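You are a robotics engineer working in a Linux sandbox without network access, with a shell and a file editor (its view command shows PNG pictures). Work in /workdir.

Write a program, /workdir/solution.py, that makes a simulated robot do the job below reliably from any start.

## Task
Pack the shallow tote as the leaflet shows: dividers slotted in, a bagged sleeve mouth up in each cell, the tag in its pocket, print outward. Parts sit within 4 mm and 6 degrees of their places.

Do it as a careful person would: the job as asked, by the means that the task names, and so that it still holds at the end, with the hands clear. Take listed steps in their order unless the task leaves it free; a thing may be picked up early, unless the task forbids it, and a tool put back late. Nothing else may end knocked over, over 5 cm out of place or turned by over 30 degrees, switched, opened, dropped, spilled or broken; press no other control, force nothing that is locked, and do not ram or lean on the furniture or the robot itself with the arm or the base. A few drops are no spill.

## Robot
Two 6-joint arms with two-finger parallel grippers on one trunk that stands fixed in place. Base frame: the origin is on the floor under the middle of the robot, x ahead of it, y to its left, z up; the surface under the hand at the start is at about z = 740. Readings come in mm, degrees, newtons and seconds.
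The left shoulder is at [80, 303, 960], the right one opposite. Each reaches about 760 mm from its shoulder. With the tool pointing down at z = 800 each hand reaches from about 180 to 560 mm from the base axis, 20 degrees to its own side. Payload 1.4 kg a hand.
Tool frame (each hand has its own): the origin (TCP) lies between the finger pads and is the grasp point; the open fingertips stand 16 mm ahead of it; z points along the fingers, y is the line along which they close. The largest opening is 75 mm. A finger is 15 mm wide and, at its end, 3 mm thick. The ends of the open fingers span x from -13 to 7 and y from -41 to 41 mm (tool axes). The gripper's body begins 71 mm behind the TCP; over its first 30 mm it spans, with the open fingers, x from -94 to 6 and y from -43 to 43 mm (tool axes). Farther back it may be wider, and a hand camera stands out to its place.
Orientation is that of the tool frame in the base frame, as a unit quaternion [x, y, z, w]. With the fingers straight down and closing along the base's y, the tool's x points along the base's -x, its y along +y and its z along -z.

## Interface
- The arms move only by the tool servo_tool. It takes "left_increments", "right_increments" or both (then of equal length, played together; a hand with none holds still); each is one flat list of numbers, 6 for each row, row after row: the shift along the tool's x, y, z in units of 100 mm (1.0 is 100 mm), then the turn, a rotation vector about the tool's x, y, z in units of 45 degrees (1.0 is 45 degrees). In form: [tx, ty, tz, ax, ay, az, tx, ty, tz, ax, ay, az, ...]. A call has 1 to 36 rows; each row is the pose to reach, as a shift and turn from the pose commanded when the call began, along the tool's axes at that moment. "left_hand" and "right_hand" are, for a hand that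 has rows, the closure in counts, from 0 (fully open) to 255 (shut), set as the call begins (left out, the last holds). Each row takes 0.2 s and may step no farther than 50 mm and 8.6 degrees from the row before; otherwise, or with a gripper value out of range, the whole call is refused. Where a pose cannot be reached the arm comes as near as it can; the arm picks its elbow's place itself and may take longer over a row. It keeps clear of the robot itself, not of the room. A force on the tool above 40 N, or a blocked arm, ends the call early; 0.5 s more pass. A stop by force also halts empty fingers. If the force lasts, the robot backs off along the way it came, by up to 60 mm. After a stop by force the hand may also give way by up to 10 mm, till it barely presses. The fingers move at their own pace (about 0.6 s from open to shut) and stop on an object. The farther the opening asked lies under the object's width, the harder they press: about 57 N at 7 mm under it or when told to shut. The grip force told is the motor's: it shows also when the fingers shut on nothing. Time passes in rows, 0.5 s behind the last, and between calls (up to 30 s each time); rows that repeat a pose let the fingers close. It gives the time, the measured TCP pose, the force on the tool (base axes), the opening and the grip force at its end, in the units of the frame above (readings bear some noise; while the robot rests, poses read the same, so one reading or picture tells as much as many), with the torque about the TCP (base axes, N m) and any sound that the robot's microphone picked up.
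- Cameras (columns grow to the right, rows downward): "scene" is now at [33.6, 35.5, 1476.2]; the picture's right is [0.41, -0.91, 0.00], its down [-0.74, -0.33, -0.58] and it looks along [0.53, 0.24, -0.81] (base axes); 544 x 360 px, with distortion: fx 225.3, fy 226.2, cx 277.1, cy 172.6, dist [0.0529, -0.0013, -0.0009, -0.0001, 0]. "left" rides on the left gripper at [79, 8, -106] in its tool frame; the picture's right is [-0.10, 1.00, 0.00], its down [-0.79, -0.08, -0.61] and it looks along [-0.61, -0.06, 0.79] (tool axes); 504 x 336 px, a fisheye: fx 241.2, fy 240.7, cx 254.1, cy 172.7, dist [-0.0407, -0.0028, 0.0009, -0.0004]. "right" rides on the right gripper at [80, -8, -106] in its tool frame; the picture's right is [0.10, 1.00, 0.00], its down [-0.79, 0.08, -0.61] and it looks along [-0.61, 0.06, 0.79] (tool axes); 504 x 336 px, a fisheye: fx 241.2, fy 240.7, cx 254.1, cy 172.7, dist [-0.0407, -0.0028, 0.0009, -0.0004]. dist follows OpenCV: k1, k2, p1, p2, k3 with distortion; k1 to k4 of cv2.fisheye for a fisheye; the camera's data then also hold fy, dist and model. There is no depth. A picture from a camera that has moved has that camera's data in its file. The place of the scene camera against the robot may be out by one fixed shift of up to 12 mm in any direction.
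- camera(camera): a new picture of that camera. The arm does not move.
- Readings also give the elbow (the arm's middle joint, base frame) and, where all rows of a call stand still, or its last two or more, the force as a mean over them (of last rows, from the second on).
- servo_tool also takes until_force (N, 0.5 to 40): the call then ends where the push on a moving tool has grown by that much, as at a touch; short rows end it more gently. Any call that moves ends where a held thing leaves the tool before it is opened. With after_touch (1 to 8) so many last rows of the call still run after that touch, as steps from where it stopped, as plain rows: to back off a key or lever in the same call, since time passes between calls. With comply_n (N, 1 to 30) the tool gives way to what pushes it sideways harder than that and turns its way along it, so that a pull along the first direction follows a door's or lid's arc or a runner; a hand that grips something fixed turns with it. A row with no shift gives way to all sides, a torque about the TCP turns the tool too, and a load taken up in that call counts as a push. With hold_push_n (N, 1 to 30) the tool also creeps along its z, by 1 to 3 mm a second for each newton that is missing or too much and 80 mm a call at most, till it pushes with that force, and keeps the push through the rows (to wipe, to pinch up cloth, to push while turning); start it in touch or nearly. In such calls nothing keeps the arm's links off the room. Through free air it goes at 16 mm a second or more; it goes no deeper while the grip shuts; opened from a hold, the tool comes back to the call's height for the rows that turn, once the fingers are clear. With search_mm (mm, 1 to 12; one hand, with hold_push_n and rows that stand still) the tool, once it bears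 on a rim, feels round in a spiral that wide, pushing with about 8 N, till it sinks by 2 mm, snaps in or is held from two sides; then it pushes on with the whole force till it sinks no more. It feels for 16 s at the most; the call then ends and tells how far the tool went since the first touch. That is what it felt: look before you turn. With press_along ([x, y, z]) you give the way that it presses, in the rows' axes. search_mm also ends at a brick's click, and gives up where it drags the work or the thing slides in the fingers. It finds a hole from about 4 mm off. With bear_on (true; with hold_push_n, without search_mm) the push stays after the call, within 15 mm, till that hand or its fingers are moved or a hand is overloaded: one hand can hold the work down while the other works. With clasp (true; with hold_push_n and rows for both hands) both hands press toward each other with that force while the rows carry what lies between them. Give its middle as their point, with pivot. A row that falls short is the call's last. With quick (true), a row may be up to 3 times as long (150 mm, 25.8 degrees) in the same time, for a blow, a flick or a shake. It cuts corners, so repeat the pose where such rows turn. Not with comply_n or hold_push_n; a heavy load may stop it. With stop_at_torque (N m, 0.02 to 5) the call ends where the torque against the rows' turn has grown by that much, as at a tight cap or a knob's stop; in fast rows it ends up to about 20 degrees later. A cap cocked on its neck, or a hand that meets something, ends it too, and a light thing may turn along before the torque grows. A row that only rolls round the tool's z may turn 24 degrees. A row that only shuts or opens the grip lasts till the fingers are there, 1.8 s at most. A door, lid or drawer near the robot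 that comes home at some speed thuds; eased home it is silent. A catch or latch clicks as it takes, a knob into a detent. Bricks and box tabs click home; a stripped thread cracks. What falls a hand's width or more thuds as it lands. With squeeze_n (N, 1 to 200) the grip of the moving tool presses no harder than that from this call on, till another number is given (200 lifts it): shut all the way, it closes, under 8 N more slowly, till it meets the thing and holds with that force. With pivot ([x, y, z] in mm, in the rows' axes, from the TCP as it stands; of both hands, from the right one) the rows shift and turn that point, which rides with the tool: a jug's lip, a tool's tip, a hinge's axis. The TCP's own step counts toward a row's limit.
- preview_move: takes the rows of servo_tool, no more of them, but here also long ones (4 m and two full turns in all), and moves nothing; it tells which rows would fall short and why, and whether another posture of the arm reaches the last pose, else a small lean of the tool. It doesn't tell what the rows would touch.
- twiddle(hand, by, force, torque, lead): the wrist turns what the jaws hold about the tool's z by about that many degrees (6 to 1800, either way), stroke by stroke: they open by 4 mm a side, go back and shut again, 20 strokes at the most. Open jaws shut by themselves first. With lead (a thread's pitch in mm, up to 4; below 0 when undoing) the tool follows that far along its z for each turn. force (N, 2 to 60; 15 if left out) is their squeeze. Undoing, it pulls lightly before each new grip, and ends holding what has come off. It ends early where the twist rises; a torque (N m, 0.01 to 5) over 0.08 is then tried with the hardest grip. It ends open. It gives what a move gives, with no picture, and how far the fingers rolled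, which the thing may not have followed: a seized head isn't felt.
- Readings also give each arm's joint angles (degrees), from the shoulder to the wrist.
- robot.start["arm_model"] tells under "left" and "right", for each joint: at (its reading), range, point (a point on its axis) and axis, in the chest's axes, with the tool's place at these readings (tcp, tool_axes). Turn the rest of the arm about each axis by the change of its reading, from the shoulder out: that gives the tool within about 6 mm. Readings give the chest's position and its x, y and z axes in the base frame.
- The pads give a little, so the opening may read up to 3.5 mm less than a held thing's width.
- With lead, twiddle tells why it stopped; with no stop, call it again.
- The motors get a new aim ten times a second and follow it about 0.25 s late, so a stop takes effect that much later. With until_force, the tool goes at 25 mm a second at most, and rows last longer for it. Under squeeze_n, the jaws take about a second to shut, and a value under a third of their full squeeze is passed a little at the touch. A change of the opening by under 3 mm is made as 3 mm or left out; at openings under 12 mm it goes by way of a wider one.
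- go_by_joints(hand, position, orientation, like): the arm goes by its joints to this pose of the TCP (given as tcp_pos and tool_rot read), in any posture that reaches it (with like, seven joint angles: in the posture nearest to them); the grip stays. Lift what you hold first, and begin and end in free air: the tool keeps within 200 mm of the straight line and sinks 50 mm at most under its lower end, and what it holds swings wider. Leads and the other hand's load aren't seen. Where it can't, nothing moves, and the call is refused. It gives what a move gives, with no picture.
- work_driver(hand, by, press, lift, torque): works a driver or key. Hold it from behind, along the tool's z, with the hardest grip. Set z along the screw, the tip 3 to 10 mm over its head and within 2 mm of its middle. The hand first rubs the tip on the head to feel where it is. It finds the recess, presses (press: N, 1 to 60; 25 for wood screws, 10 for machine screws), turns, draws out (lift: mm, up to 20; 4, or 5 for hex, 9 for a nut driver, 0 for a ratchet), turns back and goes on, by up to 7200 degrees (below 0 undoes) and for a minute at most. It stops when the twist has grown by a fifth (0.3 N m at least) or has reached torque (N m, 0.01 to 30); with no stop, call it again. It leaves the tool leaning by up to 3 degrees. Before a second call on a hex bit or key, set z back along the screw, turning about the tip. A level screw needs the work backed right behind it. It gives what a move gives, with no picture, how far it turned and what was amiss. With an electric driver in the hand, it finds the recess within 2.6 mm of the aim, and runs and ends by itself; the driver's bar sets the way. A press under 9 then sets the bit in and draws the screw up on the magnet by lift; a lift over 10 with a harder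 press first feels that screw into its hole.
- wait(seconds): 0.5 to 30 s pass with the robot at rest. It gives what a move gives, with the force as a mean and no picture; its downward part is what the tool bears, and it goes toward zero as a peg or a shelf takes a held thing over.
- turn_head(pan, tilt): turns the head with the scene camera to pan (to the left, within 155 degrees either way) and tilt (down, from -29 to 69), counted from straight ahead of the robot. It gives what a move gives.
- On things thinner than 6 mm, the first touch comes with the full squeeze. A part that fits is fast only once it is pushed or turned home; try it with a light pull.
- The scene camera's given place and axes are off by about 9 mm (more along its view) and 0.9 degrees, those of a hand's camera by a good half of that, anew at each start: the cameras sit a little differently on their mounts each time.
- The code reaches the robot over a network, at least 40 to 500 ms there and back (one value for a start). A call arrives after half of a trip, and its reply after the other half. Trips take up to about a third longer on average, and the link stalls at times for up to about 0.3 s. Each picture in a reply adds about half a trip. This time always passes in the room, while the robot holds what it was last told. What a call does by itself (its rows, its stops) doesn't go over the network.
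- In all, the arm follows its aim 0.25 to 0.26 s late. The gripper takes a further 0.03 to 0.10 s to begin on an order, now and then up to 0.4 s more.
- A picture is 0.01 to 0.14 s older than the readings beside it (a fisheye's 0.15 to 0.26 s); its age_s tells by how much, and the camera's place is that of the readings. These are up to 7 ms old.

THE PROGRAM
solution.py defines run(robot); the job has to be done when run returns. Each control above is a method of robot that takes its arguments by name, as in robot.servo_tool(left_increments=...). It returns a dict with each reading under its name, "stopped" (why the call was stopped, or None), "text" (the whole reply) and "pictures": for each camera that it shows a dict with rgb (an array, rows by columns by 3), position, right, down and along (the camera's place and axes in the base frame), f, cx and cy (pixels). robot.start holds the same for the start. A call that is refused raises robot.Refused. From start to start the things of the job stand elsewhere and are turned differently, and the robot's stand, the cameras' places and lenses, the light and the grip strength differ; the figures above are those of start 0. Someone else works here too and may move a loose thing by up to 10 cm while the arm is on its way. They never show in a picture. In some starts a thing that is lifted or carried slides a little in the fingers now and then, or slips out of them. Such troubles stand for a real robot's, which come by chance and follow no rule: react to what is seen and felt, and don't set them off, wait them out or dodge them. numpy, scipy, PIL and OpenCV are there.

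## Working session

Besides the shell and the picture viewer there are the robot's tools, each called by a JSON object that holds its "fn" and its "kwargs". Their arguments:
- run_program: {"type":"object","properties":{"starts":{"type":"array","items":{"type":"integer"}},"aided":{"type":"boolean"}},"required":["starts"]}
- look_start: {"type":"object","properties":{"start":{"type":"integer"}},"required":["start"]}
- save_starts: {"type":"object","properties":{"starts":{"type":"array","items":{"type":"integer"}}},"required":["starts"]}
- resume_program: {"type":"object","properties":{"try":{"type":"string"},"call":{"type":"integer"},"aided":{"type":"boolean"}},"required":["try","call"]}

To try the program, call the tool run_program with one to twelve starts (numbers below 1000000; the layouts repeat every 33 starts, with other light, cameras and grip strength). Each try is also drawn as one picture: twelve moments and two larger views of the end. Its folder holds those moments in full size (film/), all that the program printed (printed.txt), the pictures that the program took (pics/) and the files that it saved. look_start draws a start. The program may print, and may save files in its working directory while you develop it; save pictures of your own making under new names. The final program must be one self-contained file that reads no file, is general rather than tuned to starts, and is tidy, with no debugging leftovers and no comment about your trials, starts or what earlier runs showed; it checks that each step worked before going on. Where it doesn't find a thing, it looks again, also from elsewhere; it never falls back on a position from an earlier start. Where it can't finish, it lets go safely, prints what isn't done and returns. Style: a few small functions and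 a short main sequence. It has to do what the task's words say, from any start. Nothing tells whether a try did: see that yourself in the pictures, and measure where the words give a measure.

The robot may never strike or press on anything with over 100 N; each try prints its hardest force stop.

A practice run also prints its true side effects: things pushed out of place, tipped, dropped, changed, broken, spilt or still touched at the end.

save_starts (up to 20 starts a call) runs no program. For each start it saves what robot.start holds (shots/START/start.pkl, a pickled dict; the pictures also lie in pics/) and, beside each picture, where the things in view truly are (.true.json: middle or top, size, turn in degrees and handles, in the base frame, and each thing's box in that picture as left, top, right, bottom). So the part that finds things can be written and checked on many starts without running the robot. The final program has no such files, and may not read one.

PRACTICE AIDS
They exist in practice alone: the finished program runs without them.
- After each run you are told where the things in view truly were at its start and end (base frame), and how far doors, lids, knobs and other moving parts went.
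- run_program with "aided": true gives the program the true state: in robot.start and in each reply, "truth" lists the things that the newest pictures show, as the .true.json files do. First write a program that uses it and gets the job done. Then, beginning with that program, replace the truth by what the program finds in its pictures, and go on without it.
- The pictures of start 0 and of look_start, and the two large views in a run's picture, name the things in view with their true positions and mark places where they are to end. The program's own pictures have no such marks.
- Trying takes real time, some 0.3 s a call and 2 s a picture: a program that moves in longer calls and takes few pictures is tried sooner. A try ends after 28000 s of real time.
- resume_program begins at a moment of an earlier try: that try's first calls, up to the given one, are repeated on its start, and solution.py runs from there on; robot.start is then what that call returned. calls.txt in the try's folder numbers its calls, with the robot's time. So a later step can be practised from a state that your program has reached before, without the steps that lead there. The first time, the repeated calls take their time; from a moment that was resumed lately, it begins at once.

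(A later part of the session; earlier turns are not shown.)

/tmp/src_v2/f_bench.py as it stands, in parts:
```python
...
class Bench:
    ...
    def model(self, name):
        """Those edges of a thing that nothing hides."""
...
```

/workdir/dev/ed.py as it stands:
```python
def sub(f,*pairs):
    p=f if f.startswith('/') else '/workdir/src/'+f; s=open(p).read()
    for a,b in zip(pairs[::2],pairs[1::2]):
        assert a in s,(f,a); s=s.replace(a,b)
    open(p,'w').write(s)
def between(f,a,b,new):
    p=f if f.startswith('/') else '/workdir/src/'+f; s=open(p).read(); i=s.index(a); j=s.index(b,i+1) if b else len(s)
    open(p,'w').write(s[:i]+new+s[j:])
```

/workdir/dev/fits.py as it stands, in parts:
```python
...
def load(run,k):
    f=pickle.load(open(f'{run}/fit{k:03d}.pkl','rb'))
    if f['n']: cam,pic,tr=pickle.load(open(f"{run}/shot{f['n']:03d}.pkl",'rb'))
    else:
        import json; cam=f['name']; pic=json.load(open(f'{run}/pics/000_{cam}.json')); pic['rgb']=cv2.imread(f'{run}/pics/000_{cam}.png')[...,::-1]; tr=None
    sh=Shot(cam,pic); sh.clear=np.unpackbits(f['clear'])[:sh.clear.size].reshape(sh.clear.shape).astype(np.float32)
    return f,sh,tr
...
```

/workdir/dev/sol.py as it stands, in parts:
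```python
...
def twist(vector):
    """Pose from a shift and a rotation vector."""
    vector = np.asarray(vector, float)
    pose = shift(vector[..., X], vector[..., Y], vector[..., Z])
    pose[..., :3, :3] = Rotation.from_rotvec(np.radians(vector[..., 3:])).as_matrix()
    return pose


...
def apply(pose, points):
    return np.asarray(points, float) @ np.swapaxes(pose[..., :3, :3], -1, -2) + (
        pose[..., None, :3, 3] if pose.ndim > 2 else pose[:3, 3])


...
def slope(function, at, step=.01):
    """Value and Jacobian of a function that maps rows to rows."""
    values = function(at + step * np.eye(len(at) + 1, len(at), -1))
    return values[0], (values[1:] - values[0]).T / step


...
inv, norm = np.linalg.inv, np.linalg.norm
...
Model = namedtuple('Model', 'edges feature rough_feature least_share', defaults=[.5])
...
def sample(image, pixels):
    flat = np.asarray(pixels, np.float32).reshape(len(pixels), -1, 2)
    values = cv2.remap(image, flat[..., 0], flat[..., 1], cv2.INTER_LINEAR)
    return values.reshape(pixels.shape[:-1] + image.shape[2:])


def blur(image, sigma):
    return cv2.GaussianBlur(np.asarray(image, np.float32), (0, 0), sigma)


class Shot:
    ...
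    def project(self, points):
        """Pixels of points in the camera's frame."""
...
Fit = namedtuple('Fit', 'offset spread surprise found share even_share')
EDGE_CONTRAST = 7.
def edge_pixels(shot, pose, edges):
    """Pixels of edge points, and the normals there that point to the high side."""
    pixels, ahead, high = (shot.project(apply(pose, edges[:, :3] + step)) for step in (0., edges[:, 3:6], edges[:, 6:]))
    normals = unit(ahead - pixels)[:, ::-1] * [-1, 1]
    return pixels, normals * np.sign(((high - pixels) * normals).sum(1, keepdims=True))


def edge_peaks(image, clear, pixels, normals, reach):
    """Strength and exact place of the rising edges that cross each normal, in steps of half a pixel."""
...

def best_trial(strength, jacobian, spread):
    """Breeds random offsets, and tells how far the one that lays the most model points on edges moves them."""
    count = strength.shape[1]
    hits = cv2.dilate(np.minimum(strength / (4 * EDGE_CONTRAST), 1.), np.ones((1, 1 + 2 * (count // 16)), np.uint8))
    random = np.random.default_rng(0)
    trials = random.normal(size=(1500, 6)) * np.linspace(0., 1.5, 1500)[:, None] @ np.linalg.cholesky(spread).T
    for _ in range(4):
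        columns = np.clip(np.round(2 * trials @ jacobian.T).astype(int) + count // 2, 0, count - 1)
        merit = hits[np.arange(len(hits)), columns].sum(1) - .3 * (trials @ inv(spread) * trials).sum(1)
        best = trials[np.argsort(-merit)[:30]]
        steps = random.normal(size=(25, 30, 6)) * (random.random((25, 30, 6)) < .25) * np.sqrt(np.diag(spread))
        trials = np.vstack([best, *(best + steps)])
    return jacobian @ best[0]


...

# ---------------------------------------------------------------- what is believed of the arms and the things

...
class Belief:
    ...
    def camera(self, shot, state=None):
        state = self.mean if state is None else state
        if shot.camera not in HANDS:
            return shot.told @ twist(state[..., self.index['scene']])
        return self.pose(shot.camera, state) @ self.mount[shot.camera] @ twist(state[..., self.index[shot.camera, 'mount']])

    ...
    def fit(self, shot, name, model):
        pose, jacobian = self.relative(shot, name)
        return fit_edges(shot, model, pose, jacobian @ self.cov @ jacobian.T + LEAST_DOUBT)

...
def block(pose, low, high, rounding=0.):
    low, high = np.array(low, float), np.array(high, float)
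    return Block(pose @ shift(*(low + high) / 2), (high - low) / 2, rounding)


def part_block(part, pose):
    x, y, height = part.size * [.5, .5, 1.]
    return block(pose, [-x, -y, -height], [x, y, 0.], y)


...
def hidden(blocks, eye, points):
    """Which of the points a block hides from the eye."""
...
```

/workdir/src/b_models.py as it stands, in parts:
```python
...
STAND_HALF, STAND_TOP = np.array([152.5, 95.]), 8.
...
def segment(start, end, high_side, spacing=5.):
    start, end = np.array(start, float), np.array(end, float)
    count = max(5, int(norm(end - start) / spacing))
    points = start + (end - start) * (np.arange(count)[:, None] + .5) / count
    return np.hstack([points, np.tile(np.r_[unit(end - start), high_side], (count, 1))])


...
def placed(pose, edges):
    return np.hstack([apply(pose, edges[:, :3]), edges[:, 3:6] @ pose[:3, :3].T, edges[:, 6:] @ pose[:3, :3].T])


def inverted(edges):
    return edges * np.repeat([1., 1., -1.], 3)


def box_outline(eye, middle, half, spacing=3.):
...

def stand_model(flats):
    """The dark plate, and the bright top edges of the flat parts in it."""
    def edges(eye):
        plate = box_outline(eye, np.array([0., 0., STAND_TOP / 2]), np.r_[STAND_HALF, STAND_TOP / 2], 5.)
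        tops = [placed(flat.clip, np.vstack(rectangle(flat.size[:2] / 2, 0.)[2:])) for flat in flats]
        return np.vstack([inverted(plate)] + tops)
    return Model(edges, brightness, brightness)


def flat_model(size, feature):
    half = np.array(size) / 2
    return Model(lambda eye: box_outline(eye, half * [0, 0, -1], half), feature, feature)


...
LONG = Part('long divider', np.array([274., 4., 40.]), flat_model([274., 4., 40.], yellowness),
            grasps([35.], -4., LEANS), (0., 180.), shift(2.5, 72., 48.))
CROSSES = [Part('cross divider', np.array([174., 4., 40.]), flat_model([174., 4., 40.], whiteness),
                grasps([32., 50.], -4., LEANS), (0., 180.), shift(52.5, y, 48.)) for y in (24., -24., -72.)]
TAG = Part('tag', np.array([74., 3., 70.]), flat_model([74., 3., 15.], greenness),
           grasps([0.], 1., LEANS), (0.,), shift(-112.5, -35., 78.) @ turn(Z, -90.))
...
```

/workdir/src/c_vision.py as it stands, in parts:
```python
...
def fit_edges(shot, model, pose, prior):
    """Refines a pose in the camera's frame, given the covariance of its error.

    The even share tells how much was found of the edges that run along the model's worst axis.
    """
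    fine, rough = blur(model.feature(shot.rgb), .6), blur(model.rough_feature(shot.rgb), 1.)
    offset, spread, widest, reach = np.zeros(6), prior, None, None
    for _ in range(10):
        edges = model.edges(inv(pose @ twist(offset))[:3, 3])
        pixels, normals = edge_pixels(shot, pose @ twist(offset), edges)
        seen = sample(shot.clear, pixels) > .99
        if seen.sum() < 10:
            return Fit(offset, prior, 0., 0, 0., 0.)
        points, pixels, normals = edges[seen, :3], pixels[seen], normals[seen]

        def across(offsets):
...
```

```bash
cd /workdir; cat > dev/t_fit.py <<'E'
"""replays logged fits with the current fit_edges. usage: t_fit.py names nOK [v]"""
import sys,pickle,glob,time; sys.path.insert(0,'/workdir/dev')
import sol; from sol import *
import fits
np.set_printoptions(precision=1,suppress=True,linewidth=200)
ROUGH={'blueness':solid_blue}
def cases(names,nok,runs='/workdir/runs/01[89]*'):
    bad,good=[],[]
    for run in sorted(glob.glob(runs)):
        for p in sorted(glob.glob(run+'/fit*.pkl')):
            f=pickle.load(open(p,'rb')); e=f['edges']
            if not f['n'] or not len(e): continue
            kind=f['name'] if f['name']!='part' else f['feature']
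            if kind=='tote' and abs(e[:,0]).max()<139 and abs(e[:,1]).max()<89: kind='inner'
            if kind in names: (good if f['ok'] else bad).append((run,int(p[-7:-4]),kind))
    rng=np.random.default_rng(0)
    return bad+[good[i] for i in sorted(rng.permutation(len(good))[:nok])]
def model_of(f,kind):
    feat=getattr(sol,f['feature'])
    return Model(lambda eye:f['edges'],feat,solid_blue if kind=='tote' else feat,.33 if kind=='sheen' else .5)
def accepted(fit,m,even=.6): return fit.found>=15 and fit.share>=m.least_share and fit.even_share>=even*m.least_share and fit.surprise<=3.8
if __name__=='__main__':
    res={}; t0=time.time()
    for run,k,kind in cases(sys.argv[1].split(','),int(sys.argv[2])):
        f,sh,_=fits.load(run,k); m=model_of(f,kind); old=Fit(*f['fit']); fit=fit_edges(sh,m,f['pose'],f['prior'])
        d=fit.offset-old.offset; moved=np.sqrt(d@inv(fit.spread+old.spread)@d)>4 and norm(d[:3])>1.5
        key=(kind,'ok' if accepted(old,m) else 'FAIL','ok' if accepted(fit,m) else 'FAIL',('better' if fit.found>old.found+2 else 'worse' if fit.found<old.found-2 else 'moved') if moved else '')
        res[key]=res.get(key,0)+1
        if sys.argv[3:] and (key[1]!=key[2] or key[3] or 'f' in sys.argv[3] and key[2]=='FAIL'): print(run[-11:],k,sh.camera[0],*key,old.found,fit.found,'%.2f/%.2f %.2f/%.2f m%.1f'%(old.share,old.even_share,fit.share,fit.even_share,fit.surprise),old.offset[:3],fit.offset[:3])
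    for k in sorted(res): print(*k,res[k],end=' | ')
    print('%.0fs'%(time.time()-t0))
E
python - <<'E'
import sys; sys.path.insert(0,'dev')
from ed import *
between('c_vision.py','def best_trial(','# ---------------------------------------------------------------- what is believed','''def best_trial(strength, jacobian, spread, gate):
    """Breeds random offsets, and tells how far the one that lays the most model points on edges moves them."""
    count = strength.shape[1]
    hits = cv2.dilate(np.minimum(strength / (4 * EDGE_CONTRAST), 1.), np.ones((1, 1 + 2 * int(.75 * gate)), np.uint8))
    random, root = np.random.default_rng(0), np.linalg.cholesky(spread)
    axes = np.linalg.svd(jacobian @ root, full_matrices=False)[2] @ root.T
    trials = random.normal(size=(1500, 6)) * np.linspace(0., 1.5, 1500)[:, None] @ axes
    for _ in range(4):
        columns = np.clip(np.round(2 * trials @ jacobian.T).astype(int) + count // 2, 0, count - 1)
        merit = hits[np.arange(len(hits)), columns].sum(1) - .3 * (trials @ inv(spread) * trials).sum(1)
        best = trials[np.argsort(-merit)[:30]]
        steps = random.normal(size=(25, 30, 6)) * (random.random((25, 30, 6)) < .25) @ axes
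        trials = np.vstack([best, *(best + steps)])
    return jacobian @ best[0]


def fit_edges(shot, model, pose, prior):
    """Refines a pose in the camera's frame, given the covariance of its error.

    The gate for a match narrows from pass to pass, while the search stays wide wherever nothing has matched yet.
    The even share tells how much was found of the edges that run along the model's worst axis.
    """
    fine, rough = blur(model.feature(shot.rgb), .6), blur(model.rough_feature(shot.rgb), 1.)
    offset, search, gate = np.zeros(6), prior, None
    for last in range(10):
        edges = model.edges(inv(pose @ twist(offset))[:3, 3])
        pixels, normals = edge_pixels(shot, pose @ twist(offset), edges)
        seen = sample(shot.clear, pixels) > .99 if len(edges) else np.zeros(0, bool)
        if seen.sum() < 10:
            return Fit(offset, prior, 0., 0, 0., 0.)
        points, pixels, normals = edges[seen, :3], pixels[seen], normals[seen]

        def across(offsets):
            return ((shot.project(apply(pose @ twist(offsets), points)) - pixels) * normals).sum(-1)

        jacobian = slope(across, offset)[1]
        doubt = np.sqrt((jacobian @ search * jacobian).sum(1))
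        final = gate == 1.5
        gate = np.clip(.6 * gate if gate else np.percentile(doubt, 90), 1.5, 16.)
        reach = 2 if final else int(np.clip(max(3 * gate, 3.5 * np.percentile(doubt, 97)), 5, 48))
        strength, place = edge_peaks(rough if gate > 2.7 else fine, shot.clear, pixels, normals, reach)
        guess = np.zeros(len(points)) if final else best_trial(strength, jacobian, search, gate)
        merit = np.sqrt(strength) * np.maximum(1 - ((place - guess[:, None]) / gate) ** 2, 0.)
        found, target = merit.max(1) > 0, place[np.arange(len(points)), merit.argmax(1)]
        miss = guess - target
        for _ in range(4):
            weight = found / (1 + (2 * miss / gate) ** 2) ** 2 / gate ** 2
            moved, jacobian = slope(across, offset)
            information = jacobian.T * weight @ jacobian * min(2., 200. / len(points))
            spread = inv(information + inv(prior))
            offset = offset - spread @ (jacobian.T * weight @ (moved - target) * min(2., 200. / len(points)) + inv(prior) @ offset)
            miss = across(offset) - target
        if final:
            break
        search = inv(jacobian.T * weight @ jacobian * 8. / len(points) + inv(prior))
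    found &= abs(miss) < .8
    runs = abs(edges[seen, 3:6]).argmax(1)
    shares = [found[runs == axis].mean() for axis in (X, Y, Z) if (runs == axis).sum() >= 15]
    return Fit(offset, spread, np.sqrt(offset @ inv(prior) @ offset), found.sum(), found.mean(), min(shares + [found.mean()]))


''')
E
python dev/build.py -; python dev/t_fit.py tote,stand 400 vf | cut -c1-170
```

```text
018_start14 33 l tote FAIL FAIL  30 31 0.29/0.00 0.30/0.02 m1.5 [-2.1  1.1  0.7] [-2.1  0.8  0.6]
018_start14 34 l tote FAIL FAIL better 48 90 0.47/0.43 1.00/1.00 m4.2 [-0.8  5.4 -3.7] [-11.1 -34.8  29.4]
018_start14 42 l tote FAIL FAIL  32 30 0.26/0.04 0.24/0.02 m1.4 [-1.9  1.   0.6] [-1.9  2.1  0.5]
018_start14 43 l tote FAIL FAIL better 52 120 0.43/0.41 1.00/1.00 m4.2 [-1.   6.3 -2.8] [-10.9 -34.8  29.4]
018_start14 54 l tote FAIL FAIL  20 21 0.18/0.01 0.18/0.02 m2.7 [-8.  -4.  16.4] [-7.8 -4.8 16.4]
018_start14 61 r tote FAIL FAIL  145 145 0.95/0.90 0.95/0.90 m4.5 [6.5 0.6 1.2] [6.5 0.6 1.2]
018_start14 75 l tote FAIL FAIL  42 85 0.49/0.37 1.00/1.00 m5.2 [-5.3 -1.8  0.8] [-5.  -3.7 -0.3]
018_start14 118 l tote FAIL FAIL  0 1 0.00/0.00 0.02/0.02 m0.5 [0. 0. 0.] [-0.2 -1.5  1.4]
018_start14 153 l tote FAIL FAIL  94 95 0.75/0.65 0.75/0.66 m5.0 [ -0.2 -17.7   5.3] [  0.  -17.9   5.5]
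018_start14 160 r tote FAIL FAIL  157 157 1.00/1.00 1.00/1.00 m3.9 [ 9.6 -2.3  1.4] [ 9.6 -2.3  1.4]
018_start14 185 l tote FAIL FAIL  23 23 0.47/0.00 0.47/0.00 m2.9 [-7.4 -1.5  6.9] [-7.4 -1.5  6.9]
018_start14 237 l tote FAIL FAIL  64 64 0.84/0.25 0.84/0.25 m0.3 [ 0.1  0.  -0. ] [ 0.1  0.  -0. ]
/018_start6 133 s tote FAIL FAIL  0 0 0.00/0.00 0.00/0.00 m0.0 [0. 0. 0.] [0. 0. 0.]
019_start43 11 r tote FAIL FAIL  102 102 0.69/0.23 0.69/0.23 m2.3 [21.7 13.4 17.7] [21.8 13.4 17.7]
019_start43 16 r stand FAIL FAIL  311 313 0.81/0.00 0.82/0.00 m1.7 [-3.7 -1.  -2.9] [-3.8 -1.  -2.9]
019_start43 17 r stand FAIL FAIL  307 308 0.80/0.00 0.81/0.00 m0.9 [-2.2 -1.2 -2.9] [-2.4 -1.2 -2.9]
019_start43 20 r stand FAIL FAIL  294 297 0.76/0.00 0.77/0.00 m1.2 [-3.5 -1.3 -3.1] [-3.5 -1.3 -3.1]
019_start43 21 r stand FAIL FAIL  302 303 0.78/0.00 0.78/0.00 m0.7 [-2.5 -1.4 -3. ] [-2.6 -1.4 -3. ]
019_start43 24 r stand FAIL FAIL  301 300 0.79/0.00 0.79/0.00 m0.9 [-3.4 -1.4 -2.9] [-3.4 -1.4 -2.9]
019_start43 25 r stand FAIL FAIL  303 304 0.79/0.00 0.79/0.00 m0.6 [-2.1 -1.4 -2.8] [-2.4 -1.4 -2.9]
019_start43 28 r stand FAIL FAIL  306 303 0.80/0.00 0.79/0.00 m0.8 [-3.7 -1.7 -2.8] [-3.6 -1.7 -2.8]
019_start43 29 r stand FAIL FAIL  301 301 0.78/0.00 0.78/0.00 m0.5 [-2.8 -1.7 -2.8] [-2.7 -1.7 -2.8]
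019_start43 32 r stand FAIL FAIL  309 309 0.80/0.00 0.80/0.00 m0.6 [-3.  -1.9 -2.8] [-3.3 -1.9 -2.8]
019_start43 133 r stand FAIL FAIL  147 146 0.82/0.79 0.82/0.79 m4.1 [-3.  -3.9 -4.9] [-3.  -3.9 -4.9]
019_start43 139 s tote FAIL FAIL  0 0 0.00/0.00 0.00/0.00 m0.0 [0. 0. 0.] [0. 0. 0.]
019_start43 154 s tote FAIL FAIL  0 0 0.00/0.00 0.00/0.00 m0.0 [0. 0. 0.] [0. 0. 0.]
019_start43 281 l tote FAIL FAIL  39 39 0.55/0.16 0.55/0.16 m0.7 [-0.8  0.1  0.3] [-0.8  0.1  0.3]
019_start43 282 l tote FAIL ok better 39 74 0.55/0.16 1.00/1.00 m1.0 [-0.9  0.1  0.2] [ 9.4 -0.6 -0. ]
019_start43 288 l tote FAIL ok  34 75 0.47/0.00 1.00/1.00 m3.7 [-0.1  0.1  0.2] [ 8.6 -0.7 -0.2]
019_start43 292 l tote FAIL FAIL  43 43 0.61/0.26 0.61/0.26 m0.7 [-1.3  1.   0.1] [-1.3  1.   0.1]
019_start43 293 l tote FAIL ok better 43 74 0.61/0.26 1.00/1.00 m1.0 [-1.3  1.   0.1] [9.2 0.7 0. ]
019_start43 381 l tote FAIL FAIL  0 0 0.00/0.00 0.00/0.00 m0.0 [0. 0. 0.] [0. 0. 0.]
019_start43 382 l tote FAIL ok  36 80 0.45/0.00 1.00/1.00 m3.4 [  8.1 -17.6  16.9] [ 17.  -17.4  17.6]
019_start43 403 r stand FAIL FAIL  126 128 0.91/0.90 0.93/0.91 m3.8 [ -4.3 -11.2  -3.6] [ -4.3 -11.2  -3.6]
019_start43 441 s tote FAIL FAIL  19 19 0.19/0.00 0.19/0.00 m1.2 [  0.1 -14.7   0. ] [  0.1 -14.7   0. ]
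019_start43 442 s tote FAIL FAIL better 19 53 0.19/0.00 0.56/0.50 m4.8 [ 0.3 26.6  0. ] [-50.2  28.2  -0. ]
019_start52 9 r stand FAIL FAIL  302 301 0.84/0.30 0.84/0.30 m1.7 [ 0.6  2.6 -3.5] [ 0.6  2.6 -3.5]
019_start52 10 r stand FAIL FAIL  303 303 0.84/0.30 0.84/0.30 m1.3 [ 0.6  2.6 -3.5] [ 0.6  2.6 -3.5]
019_start52 13 r stand FAIL FAIL  296 297 0.83/0.29 0.83/0.29 m1.8 [ 1.1  2.1 -3.3] [ 1.1  2.1 -3.4]
019_start52 14 r stand FAIL FAIL  297 298 0.83/0.29 0.83/0.29 m1.3 [ 1.   2.1 -3.3] [ 1.   2.1 -3.3]
019_start52 17 r stand FAIL FAIL  301 301 0.83/0.30 0.83/0.30 m1.8 [ 1.   1.4 -3.3] [ 1.   1.4 -3.3]
019_start52 18 r stand FAIL ok better 302 324 0.84/0.30 0.89/0.58 m1.7 [ 1.   1.4 -3.3] [ 7.6  1.6 -3.5]
019_start52 21 r stand FAIL FAIL  314 314 0.87/0.24 0.87/0.24 m1.6 [ 1.2  1.5 -3.4] [ 1.2  1.5 -3.4]
019_start52 22 r stand FAIL FAIL  314 314 0.87/0.24 0.87/0.24 m1.2 [ 1.2  1.5 -3.3] [ 1.2  1.5 -3.3]
019_start52 25 r stand FAIL FAIL  310 310 0.86/0.24 0.86/0.24 m1.5 [ 0.9  1.5 -3.4] [ 0.9  1.5 -3.4]
019_start52 26 r stand FAIL FAIL  310 310 0.86/0.24 0.86/0.24 m1.2 [ 0.9  1.5 -3.4] [ 0.9  1.5 -3.4]
019_start52 29 r stand FAIL FAIL  300 301 0.84/0.25 0.84/0.29 m1.3 [ 0.9  1.8 -3.1] [ 1.   1.8 -3.1]
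019_start52 30 r stand FAIL FAIL  300 300 0.84/0.25 0.84/0.25 m1.1 [ 0.9  1.8 -3.1] [ 0.9  1.8 -3.1]
019_start52 33 r stand FAIL FAIL  306 309 0.85/0.24 0.86/0.24 m1.2 [ 0.8  1.6 -3.4] [ 0.8  1.6 -3.4]
019_start52 34 r stand FAIL FAIL  308 308 0.85/0.24 0.85/0.24 m1.0 [ 0.8  1.6 -3.4] [ 0.9  1.6 -3.4]
019_start52 37 r stand FAIL FAIL  310 310 0.86/0.27 0.86/0.27 m1.0 [ 0.3  1.1 -3.6] [ 0.3  1.1 -3.6]
019_start55 5 l tote FAIL FAIL  127 127 1.00/1.00 1.00/1.00 m3.8 [13.8 17.7 12.3] [13.8 17.7 12.3]
019_start55 102 s tote FAIL FAIL  14 14 1.00/1.00 1.00/1.00 m0.2 [ 0.1  0.  -0. ] [ 0.1  0.  -0. ]
019_start57 302 l tote FAIL ok  39 78 0.51/0.00 1.00/1.00 m2.3 [-0.1 -0.5 -0.3] [ 3.6 -0.6 -1. ]
019_start57 303 l tote FAIL ok  39 78 0.51/0.00 1.00/1.00 m0.4 [-0.  -0.3 -0.4] [ 3.6 -0.5 -0.6]
019_start64 7 l stand FAIL FAIL better 58 282 0.19/0.00 0.87/0.16 m6.5 [-0.2 -1.4  0.4] [-13.3 -24.5 -18. ]
019_start64 8 l stand FAIL FAIL  267 267 0.80/0.11 0.80/0.11 m3.5 [-14.4 -24.6 -18. ] [-14.3 -24.6 -18. ]
019_start64 11 l stand FAIL FAIL better 287 305 0.85/0.14 0.91/0.88 m6.5 [-13.9 -24.4 -18.6] [-19.3 -24.5 -18.6]
019_start64 12 l stand FAIL FAIL better 276 297 0.81/0.14 0.88/0.82 m3.9 [-14.7 -24.3 -18.3] [-19.8 -24.4 -18.4]
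019_start64 15 l stand FAIL FAIL  283 284 0.84/0.16 0.84/0.00 m5.4 [-14.3 -24.8 -19. ] [-10.3 -24.9 -19.1]
019_start64 16 l stand FAIL ok  282 290 0.83/0.16 0.87/0.53 m3.5 [-14.5 -24.7 -18.9] [-17.6 -24.8 -18.9]
019_start64 19 l stand FAIL FAIL  288 288 0.85/0.14 0.85/0.14 m4.5 [-14.5 -25.3 -19.4] [-14.5 -25.3 -19.4]
019_start43 289 l tote ok ok better 47 74 0.64/0.32 1.00/1.00 m0.9 [-1.8 -0.3 -0. ] [ 8.6 -0.4 -0. ]
stand FAIL FAIL  28 | stand FAIL FAIL better 3 | stand FAIL ok  1 | stand FAIL ok better 1 | stand ok ok  37 | tote FAIL FAIL  20 | tote FAIL FAIL better 3 | tote FAIL ok
```

```bash
cd /workdir; python - <<'E'
import sys; sys.path.insert(0,'dev')
from ed import *
between('b_models.py','def stand_model(','def flat_model(','''def bright_faces(eye, size):
    """The edges of a flat part's top, and of the end that faces the eye."""
    x, y, height = size * [.5, .5, 1.]
    end = np.sign(eye[X])
    edges = [segment([-x, s * y, 0.], [x, s * y, 0.], [0, -s, 0]) for s in (1, -1)]
    edges.append(segment([-end * x, -y, 0.], [-end * x, y, 0.], [end, 0, 0])[1:4])
    if abs(eye[X]) > x + .2 * abs(eye[Y]) + 10.:
        edges += [segment([end * x, s * y, -2.], [end * x, s * y, 4. - height], [0, -s, 0], 4.) for s in (1, -1)]
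    return np.vstack(edges)


def stand_model(flats):
    """The dark plate, and the bright edges of the flat parts in it."""
    def edges(eye):
        plate = box_outline(eye, np.array([0., 0., STAND_TOP / 2]), np.r_[STAND_HALF, STAND_TOP / 2], 5.)
        return np.vstack([inverted(plate)] + [placed(flat.clip, bright_faces(apply(inv(flat.clip), eye), flat.size)) for flat in flats])
    return Model(edges, brightness, brightness)


''')
sub('c_vision.py','''    runs = abs(edges[seen, 3:6]).argmax(1)
    shares = [found[runs == axis].mean() for axis in (X, Y, Z) if (runs == axis).sum() >= 15]
''','''    lengthwise = abs(edges[seen, 3]) > .7
    shares = [found[group].mean() for group in (lengthwise, ~lengthwise) if group.sum() >= 15]
''',"The even share tells how much was found of the edges that run along the model's worst axis.","The even share is the lesser of the shares found of the edges along the model's x and of those across it.",
'for last in range(10):','for _ in range(10):')
sub('/workdir/dev/t_fit.py','''    feat=getattr(sol,f['feature'])
''','''    feat=getattr(sol,f['feature'])
    if kind=='stand':
        fl=[LONG,*CROSSES,TAG]; fl=fl[f['done']:] if f['done']<4 else [TAG] if f['done']<13 else []
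        m=stand_model(fl); bl=[block(np.eye(4),[*-STAND_HALF,0.],[*STAND_HALF,STAND_TOP])]+[part_block(p,p.clip) for p in fl]
        def edges(eye): r=m.edges(eye); return r[~hidden(bl,eye,r[:,:3])]
        return m._replace(edges=edges)
''')
E
python dev/build.py -; python dev/t_fit.py stand 400 vf | cut -c1-170
```

```text
019_start43 16 r stand FAIL ok  311 371 0.81/0.00 0.88/0.88 m3.6 [-3.7 -1.  -2.9] [-21.   -0.9  -2.7]
019_start43 17 r stand FAIL ok  307 386 0.80/0.00 0.91/0.88 m2.0 [-2.2 -1.2 -2.9] [-21.2  -0.9  -2.8]
019_start43 20 r stand FAIL ok  294 361 0.76/0.00 0.83/0.78 m3.4 [-3.5 -1.3 -3.1] [-20.5  -1.2  -2.9]
019_start43 21 r stand FAIL ok  302 376 0.78/0.00 0.87/0.82 m1.9 [-2.5 -1.4 -3. ] [-20.8  -1.2  -2.8]
019_start43 24 r stand FAIL ok  301 365 0.79/0.00 0.85/0.82 m3.1 [-3.4 -1.4 -2.9] [-20.3  -1.3  -2.7]
019_start43 25 r stand FAIL ok  303 380 0.79/0.00 0.89/0.83 m1.8 [-2.1 -1.4 -2.8] [-20.5  -1.2  -2.7]
019_start43 28 r stand FAIL ok  306 366 0.80/0.00 0.84/0.75 m2.7 [-3.7 -1.7 -2.8] [-19.9  -1.6  -2.5]
019_start43 29 r stand FAIL ok  301 381 0.78/0.00 0.88/0.75 m1.7 [-2.8 -1.7 -2.8] [-20.2  -1.5  -2.6]
019_start43 32 r stand FAIL ok  309 367 0.80/0.00 0.85/0.78 m2.4 [-3.  -1.9 -2.8] [-19.6  -1.8  -2.6]
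019_start43 133 r stand FAIL ok  147 143 0.82/0.79 0.73/0.70 m3.7 [-3.  -3.9 -4.9] [-3.6 -3.8 -4.5]
019_start43 403 r stand FAIL FAIL  126 144 0.91/0.90 0.83/0.79 m3.8 [ -4.3 -11.2  -3.6] [ -4.4 -11.2  -3.6]
019_start52 9 r stand FAIL ok better 302 392 0.84/0.30 0.88/0.82 m2.8 [ 0.6  2.6 -3.5] [11.6  2.9 -3.7]
019_start52 10 r stand FAIL ok better 303 395 0.84/0.30 0.89/0.82 m2.0 [ 0.6  2.6 -3.5] [11.6  2.9 -3.7]
019_start52 13 r stand FAIL ok better 296 389 0.83/0.29 0.88/0.80 m2.9 [ 1.1  2.1 -3.3] [11.6  2.4 -3.6]
019_start52 14 r stand FAIL ok better 297 394 0.83/0.29 0.89/0.83 m2.1 [ 1.   2.1 -3.3] [11.5  2.4 -3.6]
019_start52 17 r stand FAIL ok better 301 386 0.83/0.30 0.87/0.77 m2.9 [ 1.   1.4 -3.3] [11.5  1.7 -3.5]
019_start52 18 r stand FAIL ok better 302 390 0.84/0.30 0.88/0.78 m2.1 [ 1.   1.4 -3.3] [11.5  1.7 -3.5]
019_start52 21 r stand FAIL ok better 314 393 0.87/0.24 0.89/0.73 m2.7 [ 1.2  1.5 -3.4] [11.4  1.8 -3.6]
019_start52 22 r stand FAIL ok better 314 401 0.87/0.24 0.90/0.80 m1.9 [ 1.2  1.5 -3.3] [11.4  1.8 -3.6]
019_start52 25 r stand FAIL ok better 310 404 0.86/0.24 0.91/0.80 m2.4 [ 0.9  1.5 -3.4] [11.3  1.8 -3.6]
019_start52 26 r stand FAIL ok better 310 403 0.86/0.24 0.90/0.81 m1.9 [ 0.9  1.5 -3.4] [11.2  1.8 -3.6]
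019_start52 29 r stand FAIL ok better 300 396 0.84/0.25 0.90/0.85 m2.2 [ 0.9  1.8 -3.1] [11.3  2.1 -3.3]
019_start52 30 r stand FAIL ok better 300 396 0.84/0.25 0.90/0.85 m1.7 [ 0.9  1.8 -3.1] [11.2  2.1 -3.4]
019_start52 33 r stand FAIL ok better 306 399 0.85/0.24 0.90/0.81 m1.9 [ 0.8  1.6 -3.4] [11.2  1.9 -3.7]
019_start52 34 r stand FAIL ok better 308 402 0.85/0.24 0.91/0.82 m1.6 [ 0.8  1.6 -3.4] [11.1  1.9 -3.7]
019_start52 37 r stand FAIL ok better 310 402 0.86/0.27 0.90/0.81 m1.7 [ 0.3  1.1 -3.6] [11.2  1.4 -3.9]
019_start64 7 l stand FAIL FAIL better 58 374 0.19/0.00 0.93/0.89 m6.7 [-0.2 -1.4  0.4] [-19.5 -24.9 -18.5]
019_start64 8 l stand FAIL ok better 267 351 0.80/0.11 0.87/0.82 m3.8 [-14.4 -24.6 -18. ] [-19.9 -24.7 -18.1]
019_start64 11 l stand FAIL FAIL better 287 374 0.85/0.14 0.91/0.88 m6.6 [-13.9 -24.4 -18.6] [-19.5 -24.5 -18.7]
019_start64 12 l stand FAIL FAIL better 276 364 0.81/0.14 0.88/0.88 m3.8 [-14.7 -24.3 -18.3] [-19.7 -24.3 -18.4]
019_start64 15 l stand FAIL FAIL better 283 354 0.84/0.16 0.87/0.82 m5.7 [-14.3 -24.8 -19. ] [-20.  -24.8 -18.9]
019_start64 16 l stand FAIL ok better 282 366 0.83/0.16 0.90/0.87 m3.7 [-14.5 -24.7 -18.9] [-19.9 -24.8 -18.9]
019_start64 19 l stand FAIL FAIL better 288 368 0.85/0.14 0.90/0.89 m4.8 [-14.5 -25.3 -19.4] [-20.2 -25.3 -19.3]
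019_start46 7 r stand ok ok better 299 383 0.80/0.67 0.86/0.77 m2.3 [-8.2 -4.8 -6.7] [-2.9 -4.9 -6.8]
stand FAIL FAIL  1 | stand FAIL FAIL better 5 | stand FAIL ok  10 | stand FAIL ok better 17 | stand ok ok  153 | stand ok ok better 1 | 13s
```

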